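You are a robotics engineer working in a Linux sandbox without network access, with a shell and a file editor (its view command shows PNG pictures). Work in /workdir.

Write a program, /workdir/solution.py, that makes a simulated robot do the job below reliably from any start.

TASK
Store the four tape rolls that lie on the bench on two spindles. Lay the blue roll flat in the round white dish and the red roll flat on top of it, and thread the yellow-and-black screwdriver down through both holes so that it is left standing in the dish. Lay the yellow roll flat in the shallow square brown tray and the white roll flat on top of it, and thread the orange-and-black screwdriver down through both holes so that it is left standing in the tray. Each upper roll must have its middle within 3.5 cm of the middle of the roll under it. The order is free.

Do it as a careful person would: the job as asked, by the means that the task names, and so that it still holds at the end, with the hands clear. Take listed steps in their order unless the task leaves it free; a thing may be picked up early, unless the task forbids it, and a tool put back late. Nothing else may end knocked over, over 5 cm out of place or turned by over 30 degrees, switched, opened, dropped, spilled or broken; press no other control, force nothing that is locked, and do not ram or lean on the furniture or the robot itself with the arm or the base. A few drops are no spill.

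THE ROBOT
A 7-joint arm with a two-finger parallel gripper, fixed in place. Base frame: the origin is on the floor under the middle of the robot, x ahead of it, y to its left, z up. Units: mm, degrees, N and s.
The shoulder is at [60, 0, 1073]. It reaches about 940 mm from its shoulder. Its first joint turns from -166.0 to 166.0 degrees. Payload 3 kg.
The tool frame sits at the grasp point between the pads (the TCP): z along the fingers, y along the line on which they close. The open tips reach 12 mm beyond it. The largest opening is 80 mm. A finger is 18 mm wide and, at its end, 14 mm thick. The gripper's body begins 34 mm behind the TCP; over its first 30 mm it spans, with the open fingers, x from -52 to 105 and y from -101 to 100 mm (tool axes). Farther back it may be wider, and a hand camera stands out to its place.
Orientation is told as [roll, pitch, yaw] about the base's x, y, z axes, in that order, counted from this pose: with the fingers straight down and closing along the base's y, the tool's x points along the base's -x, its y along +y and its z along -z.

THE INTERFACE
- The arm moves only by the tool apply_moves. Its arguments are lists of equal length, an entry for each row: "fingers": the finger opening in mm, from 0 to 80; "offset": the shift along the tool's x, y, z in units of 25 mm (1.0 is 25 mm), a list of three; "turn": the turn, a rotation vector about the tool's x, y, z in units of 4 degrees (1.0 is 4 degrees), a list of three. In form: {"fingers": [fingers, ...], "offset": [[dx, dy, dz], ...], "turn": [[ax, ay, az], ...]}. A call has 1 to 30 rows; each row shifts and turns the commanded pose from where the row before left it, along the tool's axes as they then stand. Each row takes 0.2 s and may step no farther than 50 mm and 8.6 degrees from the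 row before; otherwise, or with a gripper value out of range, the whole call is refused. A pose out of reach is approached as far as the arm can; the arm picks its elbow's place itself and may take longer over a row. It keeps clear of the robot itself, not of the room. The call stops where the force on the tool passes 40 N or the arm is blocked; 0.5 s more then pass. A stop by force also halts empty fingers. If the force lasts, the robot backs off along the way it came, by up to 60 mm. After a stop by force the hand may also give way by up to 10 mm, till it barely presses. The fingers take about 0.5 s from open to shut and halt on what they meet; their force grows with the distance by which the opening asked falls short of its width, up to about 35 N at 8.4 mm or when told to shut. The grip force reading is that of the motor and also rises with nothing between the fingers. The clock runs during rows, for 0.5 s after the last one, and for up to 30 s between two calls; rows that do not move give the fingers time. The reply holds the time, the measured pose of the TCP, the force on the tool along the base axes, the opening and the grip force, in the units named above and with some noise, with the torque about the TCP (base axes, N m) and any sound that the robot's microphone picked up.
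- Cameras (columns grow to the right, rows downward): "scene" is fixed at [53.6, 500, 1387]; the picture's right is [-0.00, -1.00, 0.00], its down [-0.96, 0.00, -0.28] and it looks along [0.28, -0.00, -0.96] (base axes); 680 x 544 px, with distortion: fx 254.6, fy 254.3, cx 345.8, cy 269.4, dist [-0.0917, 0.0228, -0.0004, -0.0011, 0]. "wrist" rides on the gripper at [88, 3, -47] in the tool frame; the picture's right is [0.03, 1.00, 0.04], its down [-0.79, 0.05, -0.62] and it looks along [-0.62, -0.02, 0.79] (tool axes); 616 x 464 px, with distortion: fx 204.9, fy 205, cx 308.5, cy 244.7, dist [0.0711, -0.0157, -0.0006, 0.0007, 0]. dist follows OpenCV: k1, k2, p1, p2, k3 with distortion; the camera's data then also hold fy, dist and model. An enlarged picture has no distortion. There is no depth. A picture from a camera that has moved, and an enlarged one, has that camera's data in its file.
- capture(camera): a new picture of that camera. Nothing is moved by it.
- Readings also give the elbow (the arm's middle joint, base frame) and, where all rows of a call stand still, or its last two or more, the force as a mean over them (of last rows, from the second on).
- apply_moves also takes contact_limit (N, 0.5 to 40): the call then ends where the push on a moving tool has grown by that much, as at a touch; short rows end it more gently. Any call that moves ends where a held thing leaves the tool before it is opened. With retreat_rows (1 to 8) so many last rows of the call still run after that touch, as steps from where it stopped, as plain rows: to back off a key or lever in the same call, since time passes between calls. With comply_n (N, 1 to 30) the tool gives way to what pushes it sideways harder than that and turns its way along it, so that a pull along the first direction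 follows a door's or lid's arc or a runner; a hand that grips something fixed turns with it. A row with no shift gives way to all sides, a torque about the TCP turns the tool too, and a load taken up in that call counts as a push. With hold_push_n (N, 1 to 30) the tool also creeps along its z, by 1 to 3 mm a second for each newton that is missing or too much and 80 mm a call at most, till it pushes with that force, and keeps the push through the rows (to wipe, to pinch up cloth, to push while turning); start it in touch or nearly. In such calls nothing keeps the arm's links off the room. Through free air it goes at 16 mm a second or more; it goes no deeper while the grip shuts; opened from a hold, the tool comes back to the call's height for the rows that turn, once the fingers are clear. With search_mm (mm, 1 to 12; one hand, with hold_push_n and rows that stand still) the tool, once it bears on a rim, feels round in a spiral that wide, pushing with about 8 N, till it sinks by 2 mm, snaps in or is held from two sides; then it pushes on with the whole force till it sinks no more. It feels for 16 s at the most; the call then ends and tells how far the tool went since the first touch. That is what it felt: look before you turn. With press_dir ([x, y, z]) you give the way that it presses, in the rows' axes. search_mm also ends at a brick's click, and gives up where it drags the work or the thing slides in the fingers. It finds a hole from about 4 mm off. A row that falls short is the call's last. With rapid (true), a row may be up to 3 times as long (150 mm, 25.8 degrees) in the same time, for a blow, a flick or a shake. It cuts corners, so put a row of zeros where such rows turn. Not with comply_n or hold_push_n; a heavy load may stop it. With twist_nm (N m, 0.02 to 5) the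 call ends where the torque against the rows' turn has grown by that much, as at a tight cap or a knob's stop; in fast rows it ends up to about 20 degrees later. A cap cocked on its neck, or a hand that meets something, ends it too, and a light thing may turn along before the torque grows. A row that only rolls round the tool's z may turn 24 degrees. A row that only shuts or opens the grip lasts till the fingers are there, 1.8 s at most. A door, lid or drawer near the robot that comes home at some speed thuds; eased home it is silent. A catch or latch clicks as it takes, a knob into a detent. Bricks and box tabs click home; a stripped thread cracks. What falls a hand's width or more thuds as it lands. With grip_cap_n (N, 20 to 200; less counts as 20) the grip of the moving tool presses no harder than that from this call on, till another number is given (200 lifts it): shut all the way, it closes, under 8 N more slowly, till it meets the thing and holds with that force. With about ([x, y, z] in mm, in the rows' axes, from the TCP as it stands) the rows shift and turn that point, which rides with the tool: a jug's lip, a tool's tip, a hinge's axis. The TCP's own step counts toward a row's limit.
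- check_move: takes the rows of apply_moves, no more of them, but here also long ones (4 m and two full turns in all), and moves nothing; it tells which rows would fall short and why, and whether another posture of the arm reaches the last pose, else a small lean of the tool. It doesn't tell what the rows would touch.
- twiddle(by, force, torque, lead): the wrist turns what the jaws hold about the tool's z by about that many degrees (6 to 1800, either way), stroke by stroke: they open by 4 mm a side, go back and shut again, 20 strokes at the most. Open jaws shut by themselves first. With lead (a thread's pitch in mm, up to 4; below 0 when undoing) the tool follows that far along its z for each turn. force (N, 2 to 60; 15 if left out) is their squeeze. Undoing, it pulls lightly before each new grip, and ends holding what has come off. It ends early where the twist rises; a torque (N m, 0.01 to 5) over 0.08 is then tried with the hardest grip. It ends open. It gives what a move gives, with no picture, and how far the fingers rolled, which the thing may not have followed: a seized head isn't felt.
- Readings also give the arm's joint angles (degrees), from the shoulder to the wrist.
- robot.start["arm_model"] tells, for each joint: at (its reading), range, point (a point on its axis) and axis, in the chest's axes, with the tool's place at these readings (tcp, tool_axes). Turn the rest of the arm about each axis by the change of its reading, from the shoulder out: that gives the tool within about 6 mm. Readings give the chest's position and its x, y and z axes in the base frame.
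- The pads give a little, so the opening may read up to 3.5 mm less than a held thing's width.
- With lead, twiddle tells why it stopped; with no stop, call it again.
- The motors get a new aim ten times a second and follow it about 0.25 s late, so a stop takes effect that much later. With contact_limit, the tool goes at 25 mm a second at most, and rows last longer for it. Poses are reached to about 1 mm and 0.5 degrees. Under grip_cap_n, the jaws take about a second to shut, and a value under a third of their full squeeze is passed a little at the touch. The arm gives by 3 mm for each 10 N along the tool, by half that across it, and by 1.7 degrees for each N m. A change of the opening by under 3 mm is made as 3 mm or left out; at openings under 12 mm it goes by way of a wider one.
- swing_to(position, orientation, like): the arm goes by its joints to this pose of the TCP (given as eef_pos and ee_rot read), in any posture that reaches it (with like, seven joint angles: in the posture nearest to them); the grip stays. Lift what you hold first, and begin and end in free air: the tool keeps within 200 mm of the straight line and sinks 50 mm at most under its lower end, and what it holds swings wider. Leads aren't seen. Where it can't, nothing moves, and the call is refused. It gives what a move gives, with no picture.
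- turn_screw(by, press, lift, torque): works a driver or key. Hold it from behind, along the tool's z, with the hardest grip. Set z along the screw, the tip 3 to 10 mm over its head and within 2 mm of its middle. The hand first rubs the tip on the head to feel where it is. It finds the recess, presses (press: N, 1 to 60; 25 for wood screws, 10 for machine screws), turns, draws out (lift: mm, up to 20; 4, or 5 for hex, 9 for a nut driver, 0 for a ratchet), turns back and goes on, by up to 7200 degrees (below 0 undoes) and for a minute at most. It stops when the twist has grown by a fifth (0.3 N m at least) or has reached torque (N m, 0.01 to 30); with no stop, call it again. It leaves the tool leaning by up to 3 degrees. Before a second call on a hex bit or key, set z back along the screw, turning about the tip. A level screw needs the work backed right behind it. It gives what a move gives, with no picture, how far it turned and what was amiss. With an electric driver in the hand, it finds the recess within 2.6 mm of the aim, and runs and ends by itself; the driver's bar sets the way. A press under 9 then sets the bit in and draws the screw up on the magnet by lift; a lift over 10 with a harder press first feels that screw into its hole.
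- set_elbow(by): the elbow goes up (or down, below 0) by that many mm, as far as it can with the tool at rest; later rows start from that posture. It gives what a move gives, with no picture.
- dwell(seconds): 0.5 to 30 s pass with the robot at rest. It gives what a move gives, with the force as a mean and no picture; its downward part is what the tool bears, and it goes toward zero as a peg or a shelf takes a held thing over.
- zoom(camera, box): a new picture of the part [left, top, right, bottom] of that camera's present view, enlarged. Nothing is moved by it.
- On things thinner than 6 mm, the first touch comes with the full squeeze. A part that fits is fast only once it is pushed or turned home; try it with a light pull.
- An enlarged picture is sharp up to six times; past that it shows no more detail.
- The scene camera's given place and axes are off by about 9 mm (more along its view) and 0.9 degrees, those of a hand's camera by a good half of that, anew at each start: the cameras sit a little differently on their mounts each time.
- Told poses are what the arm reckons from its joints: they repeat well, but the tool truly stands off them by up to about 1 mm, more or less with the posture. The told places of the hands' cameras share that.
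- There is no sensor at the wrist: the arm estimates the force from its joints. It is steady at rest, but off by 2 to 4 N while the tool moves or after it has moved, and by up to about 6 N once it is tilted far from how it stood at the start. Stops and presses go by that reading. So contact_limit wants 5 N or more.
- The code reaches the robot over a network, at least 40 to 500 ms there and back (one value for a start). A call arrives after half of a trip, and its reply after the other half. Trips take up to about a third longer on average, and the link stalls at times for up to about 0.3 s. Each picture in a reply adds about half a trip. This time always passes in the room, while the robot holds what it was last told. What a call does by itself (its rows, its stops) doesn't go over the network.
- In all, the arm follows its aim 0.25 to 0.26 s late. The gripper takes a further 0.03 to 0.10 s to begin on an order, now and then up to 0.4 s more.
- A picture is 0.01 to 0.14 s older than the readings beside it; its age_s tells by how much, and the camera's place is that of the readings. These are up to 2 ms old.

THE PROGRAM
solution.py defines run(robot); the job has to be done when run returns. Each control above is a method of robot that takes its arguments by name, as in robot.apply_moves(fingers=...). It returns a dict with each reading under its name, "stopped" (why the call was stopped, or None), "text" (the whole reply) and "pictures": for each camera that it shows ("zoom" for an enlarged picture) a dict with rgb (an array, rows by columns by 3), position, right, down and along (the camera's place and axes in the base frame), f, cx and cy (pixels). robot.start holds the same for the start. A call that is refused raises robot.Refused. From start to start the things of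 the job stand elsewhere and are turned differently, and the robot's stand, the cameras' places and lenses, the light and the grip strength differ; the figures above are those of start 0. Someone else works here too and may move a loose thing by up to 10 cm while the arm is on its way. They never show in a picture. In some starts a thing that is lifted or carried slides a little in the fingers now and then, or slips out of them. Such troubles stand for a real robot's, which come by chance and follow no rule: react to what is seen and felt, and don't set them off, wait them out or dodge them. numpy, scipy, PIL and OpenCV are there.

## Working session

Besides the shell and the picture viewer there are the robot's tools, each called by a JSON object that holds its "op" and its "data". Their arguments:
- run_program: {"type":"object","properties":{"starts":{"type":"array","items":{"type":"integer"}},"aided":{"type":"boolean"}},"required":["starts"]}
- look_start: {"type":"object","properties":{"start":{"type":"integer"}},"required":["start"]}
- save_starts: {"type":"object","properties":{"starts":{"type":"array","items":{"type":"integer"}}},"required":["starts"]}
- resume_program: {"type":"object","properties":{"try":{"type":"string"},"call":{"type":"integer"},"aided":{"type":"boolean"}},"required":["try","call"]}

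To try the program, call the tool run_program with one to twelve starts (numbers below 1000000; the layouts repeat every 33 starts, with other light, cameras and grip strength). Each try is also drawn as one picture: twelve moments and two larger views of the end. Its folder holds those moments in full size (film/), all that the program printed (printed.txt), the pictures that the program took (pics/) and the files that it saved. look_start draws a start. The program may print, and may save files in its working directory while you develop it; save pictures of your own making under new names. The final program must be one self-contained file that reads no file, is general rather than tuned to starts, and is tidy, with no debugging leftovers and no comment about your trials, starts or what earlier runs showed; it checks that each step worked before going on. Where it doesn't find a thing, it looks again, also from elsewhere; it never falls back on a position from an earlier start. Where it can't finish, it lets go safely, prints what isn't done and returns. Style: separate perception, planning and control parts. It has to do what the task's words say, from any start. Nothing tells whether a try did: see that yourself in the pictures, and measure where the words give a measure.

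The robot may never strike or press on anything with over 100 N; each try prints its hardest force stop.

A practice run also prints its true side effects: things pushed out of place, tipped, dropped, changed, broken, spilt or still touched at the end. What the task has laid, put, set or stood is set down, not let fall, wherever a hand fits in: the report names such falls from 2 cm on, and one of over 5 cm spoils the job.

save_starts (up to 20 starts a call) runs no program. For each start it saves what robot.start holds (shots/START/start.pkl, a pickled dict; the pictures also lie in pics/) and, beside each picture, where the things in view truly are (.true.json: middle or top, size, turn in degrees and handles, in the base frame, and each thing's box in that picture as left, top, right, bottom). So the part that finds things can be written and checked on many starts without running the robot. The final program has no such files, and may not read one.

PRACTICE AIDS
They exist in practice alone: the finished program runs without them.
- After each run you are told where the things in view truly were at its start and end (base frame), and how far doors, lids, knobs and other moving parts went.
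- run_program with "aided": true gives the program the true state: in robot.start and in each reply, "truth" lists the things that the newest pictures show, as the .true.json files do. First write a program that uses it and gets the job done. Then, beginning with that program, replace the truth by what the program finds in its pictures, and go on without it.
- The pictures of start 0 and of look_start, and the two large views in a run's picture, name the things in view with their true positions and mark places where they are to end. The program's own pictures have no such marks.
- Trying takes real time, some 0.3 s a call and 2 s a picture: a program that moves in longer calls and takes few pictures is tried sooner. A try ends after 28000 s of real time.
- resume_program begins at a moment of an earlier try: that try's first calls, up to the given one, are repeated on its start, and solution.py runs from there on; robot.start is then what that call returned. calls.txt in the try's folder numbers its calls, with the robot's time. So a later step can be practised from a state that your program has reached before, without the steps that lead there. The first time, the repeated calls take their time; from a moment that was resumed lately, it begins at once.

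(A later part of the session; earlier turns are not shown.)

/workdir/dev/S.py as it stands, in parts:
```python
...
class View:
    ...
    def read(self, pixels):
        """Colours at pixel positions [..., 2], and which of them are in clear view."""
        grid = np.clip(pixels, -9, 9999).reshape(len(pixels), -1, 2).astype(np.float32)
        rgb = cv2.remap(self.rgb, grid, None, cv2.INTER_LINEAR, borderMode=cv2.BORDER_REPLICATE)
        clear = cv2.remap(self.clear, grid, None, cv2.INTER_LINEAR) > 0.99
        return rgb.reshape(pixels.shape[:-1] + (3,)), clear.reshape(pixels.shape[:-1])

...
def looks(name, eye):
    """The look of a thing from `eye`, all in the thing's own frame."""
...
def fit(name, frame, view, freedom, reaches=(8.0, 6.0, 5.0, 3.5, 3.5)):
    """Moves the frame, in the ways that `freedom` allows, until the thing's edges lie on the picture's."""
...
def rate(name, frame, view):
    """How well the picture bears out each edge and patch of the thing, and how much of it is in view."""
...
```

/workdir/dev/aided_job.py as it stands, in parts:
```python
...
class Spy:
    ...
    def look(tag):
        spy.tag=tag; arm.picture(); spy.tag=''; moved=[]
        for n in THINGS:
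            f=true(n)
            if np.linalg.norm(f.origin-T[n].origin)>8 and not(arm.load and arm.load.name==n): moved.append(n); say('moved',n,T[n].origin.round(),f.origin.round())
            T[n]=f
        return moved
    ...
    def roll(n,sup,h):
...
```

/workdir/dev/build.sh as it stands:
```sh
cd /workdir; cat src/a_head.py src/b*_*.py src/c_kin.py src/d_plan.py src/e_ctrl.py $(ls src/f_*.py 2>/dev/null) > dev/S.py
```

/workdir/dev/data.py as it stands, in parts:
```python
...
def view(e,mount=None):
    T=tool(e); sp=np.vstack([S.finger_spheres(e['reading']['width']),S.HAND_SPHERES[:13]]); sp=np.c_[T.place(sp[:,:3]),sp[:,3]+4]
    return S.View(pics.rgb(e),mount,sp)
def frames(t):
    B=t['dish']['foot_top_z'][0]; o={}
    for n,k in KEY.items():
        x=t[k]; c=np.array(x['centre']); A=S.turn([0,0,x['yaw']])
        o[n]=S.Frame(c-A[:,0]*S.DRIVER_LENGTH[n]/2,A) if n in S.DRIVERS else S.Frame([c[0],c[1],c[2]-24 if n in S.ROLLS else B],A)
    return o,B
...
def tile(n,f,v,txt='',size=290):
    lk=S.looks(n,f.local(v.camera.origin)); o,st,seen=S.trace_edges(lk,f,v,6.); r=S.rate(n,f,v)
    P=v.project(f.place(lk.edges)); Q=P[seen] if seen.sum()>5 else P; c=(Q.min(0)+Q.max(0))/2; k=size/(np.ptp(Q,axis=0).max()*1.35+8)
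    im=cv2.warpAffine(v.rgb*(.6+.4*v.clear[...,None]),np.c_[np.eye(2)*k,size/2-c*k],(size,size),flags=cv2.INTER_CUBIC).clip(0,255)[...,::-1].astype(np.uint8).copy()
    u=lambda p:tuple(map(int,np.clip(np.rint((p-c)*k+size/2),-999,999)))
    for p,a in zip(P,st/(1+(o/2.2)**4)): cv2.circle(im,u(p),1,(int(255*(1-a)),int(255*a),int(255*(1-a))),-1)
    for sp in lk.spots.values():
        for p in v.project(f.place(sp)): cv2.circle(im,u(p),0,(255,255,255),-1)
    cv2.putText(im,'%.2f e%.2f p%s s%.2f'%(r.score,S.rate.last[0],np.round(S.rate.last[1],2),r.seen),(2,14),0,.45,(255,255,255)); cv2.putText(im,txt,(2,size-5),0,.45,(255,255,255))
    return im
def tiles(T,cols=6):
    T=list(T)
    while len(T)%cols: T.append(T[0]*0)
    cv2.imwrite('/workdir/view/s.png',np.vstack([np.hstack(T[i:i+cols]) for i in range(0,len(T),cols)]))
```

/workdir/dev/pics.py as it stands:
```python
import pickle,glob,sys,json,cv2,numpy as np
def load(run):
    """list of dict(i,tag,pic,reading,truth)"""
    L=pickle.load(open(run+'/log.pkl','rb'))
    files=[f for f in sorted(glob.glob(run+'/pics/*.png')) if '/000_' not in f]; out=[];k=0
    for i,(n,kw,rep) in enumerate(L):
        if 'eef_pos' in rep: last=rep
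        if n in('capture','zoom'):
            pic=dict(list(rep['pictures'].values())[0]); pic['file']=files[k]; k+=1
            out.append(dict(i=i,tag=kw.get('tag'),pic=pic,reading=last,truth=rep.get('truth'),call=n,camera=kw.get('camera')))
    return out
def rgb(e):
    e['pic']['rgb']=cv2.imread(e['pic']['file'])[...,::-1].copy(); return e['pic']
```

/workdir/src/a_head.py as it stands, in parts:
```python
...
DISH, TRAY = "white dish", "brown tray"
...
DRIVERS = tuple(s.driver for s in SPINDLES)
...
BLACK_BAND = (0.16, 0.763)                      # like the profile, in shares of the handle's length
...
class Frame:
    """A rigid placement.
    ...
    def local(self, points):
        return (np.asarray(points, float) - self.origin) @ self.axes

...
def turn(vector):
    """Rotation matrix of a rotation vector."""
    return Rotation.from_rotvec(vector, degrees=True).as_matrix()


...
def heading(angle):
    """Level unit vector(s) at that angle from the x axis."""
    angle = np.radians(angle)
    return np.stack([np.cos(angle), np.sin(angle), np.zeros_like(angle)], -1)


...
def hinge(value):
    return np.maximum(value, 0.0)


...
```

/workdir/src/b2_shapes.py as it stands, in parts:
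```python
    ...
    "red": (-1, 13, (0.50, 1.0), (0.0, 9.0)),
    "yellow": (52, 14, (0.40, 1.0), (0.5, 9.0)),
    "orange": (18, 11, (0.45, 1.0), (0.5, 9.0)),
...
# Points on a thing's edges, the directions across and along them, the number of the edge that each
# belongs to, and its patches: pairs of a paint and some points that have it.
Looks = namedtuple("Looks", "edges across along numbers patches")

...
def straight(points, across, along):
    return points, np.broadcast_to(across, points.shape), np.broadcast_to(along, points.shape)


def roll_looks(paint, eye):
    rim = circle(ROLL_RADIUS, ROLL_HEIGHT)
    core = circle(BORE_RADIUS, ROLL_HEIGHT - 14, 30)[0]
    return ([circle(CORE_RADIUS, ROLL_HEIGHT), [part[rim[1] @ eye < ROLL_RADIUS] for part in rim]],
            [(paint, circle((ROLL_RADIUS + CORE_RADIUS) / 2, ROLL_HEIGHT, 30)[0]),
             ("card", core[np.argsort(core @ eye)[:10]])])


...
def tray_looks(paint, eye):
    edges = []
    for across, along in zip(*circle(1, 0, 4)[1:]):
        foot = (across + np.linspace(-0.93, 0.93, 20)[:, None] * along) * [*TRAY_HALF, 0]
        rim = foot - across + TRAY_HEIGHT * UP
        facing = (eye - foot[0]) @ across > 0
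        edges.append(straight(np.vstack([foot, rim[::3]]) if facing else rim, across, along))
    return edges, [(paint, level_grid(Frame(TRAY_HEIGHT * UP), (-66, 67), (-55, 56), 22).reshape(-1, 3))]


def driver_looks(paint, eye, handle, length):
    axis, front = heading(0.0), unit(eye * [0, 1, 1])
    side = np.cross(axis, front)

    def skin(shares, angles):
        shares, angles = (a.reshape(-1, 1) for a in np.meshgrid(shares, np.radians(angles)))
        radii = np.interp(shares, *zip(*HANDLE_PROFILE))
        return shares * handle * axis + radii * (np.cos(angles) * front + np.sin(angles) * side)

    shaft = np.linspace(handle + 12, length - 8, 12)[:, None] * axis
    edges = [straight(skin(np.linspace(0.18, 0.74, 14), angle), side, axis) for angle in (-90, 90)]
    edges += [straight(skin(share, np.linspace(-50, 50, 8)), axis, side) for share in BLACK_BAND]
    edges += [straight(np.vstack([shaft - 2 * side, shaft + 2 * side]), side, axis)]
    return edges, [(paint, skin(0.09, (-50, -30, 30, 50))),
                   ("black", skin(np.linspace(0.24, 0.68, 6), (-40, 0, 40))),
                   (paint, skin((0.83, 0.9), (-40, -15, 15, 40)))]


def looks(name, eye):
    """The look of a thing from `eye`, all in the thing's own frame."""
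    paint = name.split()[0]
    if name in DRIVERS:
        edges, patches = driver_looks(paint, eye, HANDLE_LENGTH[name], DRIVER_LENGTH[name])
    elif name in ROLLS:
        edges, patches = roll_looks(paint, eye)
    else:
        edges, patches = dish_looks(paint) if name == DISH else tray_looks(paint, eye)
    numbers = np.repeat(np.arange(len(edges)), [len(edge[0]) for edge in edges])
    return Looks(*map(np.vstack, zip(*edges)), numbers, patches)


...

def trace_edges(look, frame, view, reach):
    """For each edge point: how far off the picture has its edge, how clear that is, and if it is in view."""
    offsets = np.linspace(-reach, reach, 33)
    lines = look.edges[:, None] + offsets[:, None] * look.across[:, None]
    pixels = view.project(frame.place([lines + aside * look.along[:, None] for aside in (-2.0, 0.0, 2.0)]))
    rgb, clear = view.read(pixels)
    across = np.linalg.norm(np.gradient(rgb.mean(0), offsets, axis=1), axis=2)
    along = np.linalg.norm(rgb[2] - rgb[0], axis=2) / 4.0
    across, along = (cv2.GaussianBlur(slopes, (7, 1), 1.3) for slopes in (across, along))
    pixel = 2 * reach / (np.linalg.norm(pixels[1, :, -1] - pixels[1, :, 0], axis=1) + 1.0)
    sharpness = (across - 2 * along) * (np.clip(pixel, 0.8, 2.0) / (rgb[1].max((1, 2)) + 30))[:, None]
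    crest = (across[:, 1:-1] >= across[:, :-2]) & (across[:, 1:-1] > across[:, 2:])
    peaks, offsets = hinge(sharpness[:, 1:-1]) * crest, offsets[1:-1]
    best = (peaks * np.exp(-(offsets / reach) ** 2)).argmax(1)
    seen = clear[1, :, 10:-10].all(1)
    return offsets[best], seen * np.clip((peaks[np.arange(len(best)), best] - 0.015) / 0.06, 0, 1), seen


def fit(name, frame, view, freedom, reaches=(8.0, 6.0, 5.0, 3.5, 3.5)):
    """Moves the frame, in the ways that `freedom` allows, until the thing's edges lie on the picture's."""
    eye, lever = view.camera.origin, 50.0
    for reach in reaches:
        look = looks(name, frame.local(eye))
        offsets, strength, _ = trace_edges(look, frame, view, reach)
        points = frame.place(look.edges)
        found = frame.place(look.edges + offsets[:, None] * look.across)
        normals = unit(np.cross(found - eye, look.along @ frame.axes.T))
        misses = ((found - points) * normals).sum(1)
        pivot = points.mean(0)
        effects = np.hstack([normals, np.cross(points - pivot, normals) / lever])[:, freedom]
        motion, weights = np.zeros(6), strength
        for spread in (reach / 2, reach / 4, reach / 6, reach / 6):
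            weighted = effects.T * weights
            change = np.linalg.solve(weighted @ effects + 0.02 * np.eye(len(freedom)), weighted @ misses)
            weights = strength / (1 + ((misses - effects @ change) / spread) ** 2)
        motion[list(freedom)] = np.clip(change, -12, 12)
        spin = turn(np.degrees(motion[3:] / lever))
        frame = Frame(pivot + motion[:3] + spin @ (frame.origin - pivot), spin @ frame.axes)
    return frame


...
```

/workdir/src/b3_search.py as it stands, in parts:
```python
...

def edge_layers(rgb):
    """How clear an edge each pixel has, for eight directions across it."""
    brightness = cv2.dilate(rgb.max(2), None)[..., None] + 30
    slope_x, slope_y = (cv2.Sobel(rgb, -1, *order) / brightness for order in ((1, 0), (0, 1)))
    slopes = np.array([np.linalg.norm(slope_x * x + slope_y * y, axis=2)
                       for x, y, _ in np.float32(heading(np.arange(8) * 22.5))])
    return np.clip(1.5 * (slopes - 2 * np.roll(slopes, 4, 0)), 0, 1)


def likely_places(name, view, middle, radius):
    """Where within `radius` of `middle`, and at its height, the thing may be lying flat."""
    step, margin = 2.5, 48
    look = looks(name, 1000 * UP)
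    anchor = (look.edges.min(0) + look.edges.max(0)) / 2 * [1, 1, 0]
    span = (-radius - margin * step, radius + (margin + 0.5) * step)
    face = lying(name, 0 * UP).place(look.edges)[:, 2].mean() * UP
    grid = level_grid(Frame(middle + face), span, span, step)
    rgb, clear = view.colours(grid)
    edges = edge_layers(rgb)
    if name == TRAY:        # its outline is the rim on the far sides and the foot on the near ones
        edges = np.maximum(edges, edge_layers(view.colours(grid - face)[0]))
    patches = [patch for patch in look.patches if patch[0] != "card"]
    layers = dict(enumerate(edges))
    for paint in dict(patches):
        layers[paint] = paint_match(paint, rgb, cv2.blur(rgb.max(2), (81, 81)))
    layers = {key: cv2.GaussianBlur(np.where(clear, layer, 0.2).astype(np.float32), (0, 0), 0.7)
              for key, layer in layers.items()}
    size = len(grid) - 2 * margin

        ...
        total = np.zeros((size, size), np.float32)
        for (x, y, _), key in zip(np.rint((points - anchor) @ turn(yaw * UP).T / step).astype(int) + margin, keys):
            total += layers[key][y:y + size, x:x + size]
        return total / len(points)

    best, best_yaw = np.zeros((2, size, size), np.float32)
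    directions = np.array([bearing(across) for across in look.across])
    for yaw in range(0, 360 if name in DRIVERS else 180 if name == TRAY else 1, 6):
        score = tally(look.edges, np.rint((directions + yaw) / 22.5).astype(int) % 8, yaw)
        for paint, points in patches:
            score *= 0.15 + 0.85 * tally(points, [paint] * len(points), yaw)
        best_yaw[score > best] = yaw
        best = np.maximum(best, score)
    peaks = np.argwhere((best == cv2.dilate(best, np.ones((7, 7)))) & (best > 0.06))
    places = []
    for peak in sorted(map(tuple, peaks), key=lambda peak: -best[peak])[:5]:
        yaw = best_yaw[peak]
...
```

```bash
cd /workdir && python3 - <<'E'
s=open('/workdir/src/b2_shapes.py').read()
s=s.replace('(52, 14, (0.40, 1.0)','(52, 14, (0.36, 1.0)')
s=s.replace('''# belongs to, and its patches: pairs of a paint and some points that have it.
Looks = namedtuple("Looks", "edges across along numbers patches")''','''# belongs to, its patches (pairs of a paint and some points that have it), and whether it is dark,
# so that the picture grows lighter across each edge.
Looks = namedtuple("Looks", "edges across along numbers patches dark")''')
s=s.replace("numbers, patches)\n","numbers, patches, name in DRIVERS or name == TRAY)\n")
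s=s.replace('''        facing = (eye - foot[0]) @ across > 0
        edges.append(straight(np.vstack([foot, rim[::3]]) if facing else rim, across, along))
''','''        if (eye - foot[0]) @ across > 0:
            edges.append(joined([straight(foot, across, along), straight(rim[::3] - across, -across, along)]))
        else:
            edges.append(straight(rim, across, along))
''')
s=s.replace('''def roll_looks''','''def joined(edges):
    return [np.vstack(parts) for parts in zip(*edges)]


def roll_looks''').replace("Looks(*map(np.vstack, zip(*edges)),","Looks(*joined(edges),")
a=s.index("    edges = [straight(skin(np.linspace(0.18"); b=s.index("    return edges, [(paint, skin(0.09")
s=s[:a]+'''    edges = [joined([straight(shaft + 2.5 * sign * side, sign * side, axis) for sign in (-1, 1)])]
    for sign, share in zip((-1, 1), BLACK_BAND):
        edges += [straight(skin(np.linspace(0.18, 0.74, 14), 90 * sign), sign * side, axis),
                  straight(skin(share, np.linspace(-45, 45, 8)), sign * axis, side)]
'''+s[b:]
s=s.replace("    across = np.linalg.norm(np.gradient(rgb.mean(0), offsets, axis=1), axis=2)\n","    across = contrast(np.gradient(rgb.mean(0), offsets, axis=1), look.dark)\n")
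s=s.replace("along = np.linalg.norm(rgb[2] - rgb[0], axis=2) / 4.0","along = contrast(rgb[2] - rgb[0]) / 4.0")
s=s.replace('''def trace_edges''','''def contrast(change, only_lighter=False):
    return np.linalg.norm(hinge(change) if only_lighter else change, axis=-1)


def trace_edges''')
s=s.replace("reaches=(8.0, 6.0, 5.0, 3.5, 3.5)):","):").replace("freedom, ):","freedom):").replace("    for reach in reaches:","    for reach in (16.0 if name in DRIVERS else 9.0, 8.0, 6.0, 5.0, 3.5, 3.5):")
open('/workdir/src/b2_shapes.py','w').write(s)
s=open('/workdir/src/b3_search.py').read()
a=s.index('def edge_layers'); b=s.index('def likely_places')
s=s[:a]+'''def edge_layers(rgb, only_lighter):
    """How clear an edge each pixel has, for sixteen directions across it."""
    brightness = cv2.dilate(rgb.max(2), None)[..., None] + 30
    slope_x, slope_y = (cv2.Sobel(rgb, -1, *order) / brightness for order in ((1, 0), (0, 1)))
    slopes = np.array([contrast(slope_x * x + slope_y * y, only_lighter)
                       for x, y, _ in np.float32(heading(np.arange(16) * 22.5))])
    return np.clip(1.5 * (slopes - 2 * np.maximum(np.roll(slopes, 4, 0), np.roll(slopes, -4, 0))), 0, 1)


'''+s[b:]
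s=s.replace("edge_layers(rgb)\n","edge_layers(rgb, look.dark)\n").replace("(grid - face)[0]))","(grid - face)[0], look.dark))").replace("% 8, yaw","% 16, yaw")
open('/workdir/src/b3_search.py','w').write(s)
E
sed -i 's/for sp in lk.spots.values():/for _,sp in lk.patches:/' dev/data.py
sh dev/build.sh && (python3 dev/t_search.py 1 > /tmp/o1 &  python3 dev/t_search.py 0; wait; cat /tmp/o1) | grep -A1 -E "tray|screw|^[0-9]" | grep -v '^--'
```

```text
brown tray 32 [0.35 0.58] [ 7.7 10.  16.1] 0.31,2.5,010_start28,18 0.31,8.7,009_start19,2 0.32,8.8,010_start17,2 
    BAD 0.15,1.0,314,009_start8,6 0.22,0.72,413,009_start3,6 0.23,0.7,415,009_start3,6
yellow screwdriver 22 [0.47 0.58] [ 7.4 11.  15.3] 0.3,11.0,009_start1,2 0.44,7.6,009_start3,2 0.47,9.9,008_start4,6 
    BAD 0.1,1.0,1260,010_start8,18 0.12,0.65,534,010_start17,18 0.12,1.0,437,009_start30,6
orange screwdriver 15 [0.34 0.54] [ 7.6 13.  15.5] 0.32,7.6,010_start19,2 0.32,12.9,010_start28,18 0.38,13.1,009_start1,2 
    BAD 0.11,1.0,671,009_start30,6 0.12,1.0,858,009_start5,6 0.12,1.0,995,009_start5,6
1.6473982334136963
yellow roll 17 [0.61 0.82] [0.9 1.7 2.7] 0.51,0.4,009_start1,2 0.55,0.5,009_start19,2 0.65,0.9,009_start1,4 
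brown tray 34 [0.5 0.7] [1.8 3.  5.6] 0.39,4.9,009_start30,2 0.44,2.9,009_start3,14 0.48,1.7,009_start30,14 
    BAD 0.17,0.78,405,009_start3,6 0.18,1.0,302,009_start8,8 0.21,0.67,25,009_start17,14
yellow screwdriver 9 [0.48 0.62] [1.8 2.1 2.5] 0.31,1.3,009_start1,2 0.52,2.0,008_start4,6 0.58,2.0,009_start19,2 
    BAD 0.15,0.51,141,009_start19,10 0.22,0.63,253,009_start5,10 0.3,1.0,95,009_start17,12
orange screwdriver 9 [0.44 0.52] [2.5 3.6 4.8] 0.34,1.6,009_start1,2 0.46,3.3,009_start19,2 0.49,1.9,009_start3,2 
    BAD 0.13,1.0,1001,009_start5,6 0.14,1.0,858,009_start5,6 0.17,1.0,22,008_start4,12
1.69289231300354
```

```bash
cd /workdir && python3 - <<'E'
import sys,pickle,collections; sys.path.insert(0,'dev')
from data import *
M=pickle.load(open('/tmp/mounts.pkl','rb')); R=collections.defaultdict(list); T=[]
for run in M:
    F,B=frames(truth.load(int(run.split('start')[1])))
    for e in pics.load(run):
        if e['tag'] not in('survey','calib') and e['i']>17: continue
        v=view(e,S.Frame(M[run][:3],S.turn(M[run][3:])))
        for n in S.ROLLS+(S.DISH,S.TRAY):
            f=F[n]; r=S.rate(n,f,v)
            if r.seen<.9: continue
            lk=S.looks(n,f.local(v.camera.origin)); o,st,seen=S.trace_edges(lk,f,v,8.); near=np.linalg.norm(v.camera.origin-f.origin)<330
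            if n==S.TRAY:
                kind=np.where(lk.edges[:,2]<5,0,np.where((lk.edges*lk.across).sum(1)>0,1,2)); s=S.rate(n,S.fit(n,f,v,S.SLIDE_AND_SPIN),v); T.append((s.score,tile(n,s.frame,v,run[9:]+str(f.local(s.frame.origin).round()))))
            else: kind=lk.numbers
            for k in set(kind): R[n,int(k),bool(near)]+=list(o[(kind==k)&(st>.4)])
for k in sorted(R): print(k,np.percentile(R[k],[25,50,75]).round(1),round(np.mean(np.clip(R[k],-3,3)),2),end='\n' if k[2] else '  ')
tiles([t[1] for t in sorted(T,key=lambda t:t[0])[:6]])
E
```

```text
('blue roll', 0, False) [-2.5 -2.  -0.5] -1.56  ('blue roll', 0, True) [-2.  -1.  -0.5] -1.07
('blue roll', 1, False) [-1.  -0.5  0. ] -0.43  ('blue roll', 1, True) [-0.5 -0.5  0. ] -0.32
('brown tray', 0, False) [-1.   0.   0.5] -0.33  ('brown tray', 0, True) [-0.5 -0.5 -0.5] -0.55
('brown tray', 1, False) [-2.5 -1.5 -1. ] -1.59  ('brown tray', 1, True) [-3.  -2.5 -2. ] -2.37
('brown tray', 2, False) [-3.  -2.  -1.5] -2.09  ('brown tray', 2, True) [-2.  -1.5 -1.5] -1.71
('red roll', 0, False) [-2.5 -1.   0. ] -1.03  ('red roll', 1, False) [-1.  -0.5  0. ] -0.54  ('white dish', 0, False) [-1.  -0.5  0. ] -0.43  ('white dish', 0, True) [-1.5 -0.5  0. ] -0.62
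('white roll', 0, False) [-2.  -1.  -0.5] -1.03  ('white roll', 0, True) [-1. -1.  0.] -0.72
('white roll', 1, False) [-1.   0.   0.5] -0.09  ('white roll', 1, True) [0.  0.  0.5] 0.11
('yellow roll', 0, False) [-2.  -1.5 -1. ] -1.51  ('yellow roll', 1, False) [-1.  -0.5  0.5] -0.32  
```

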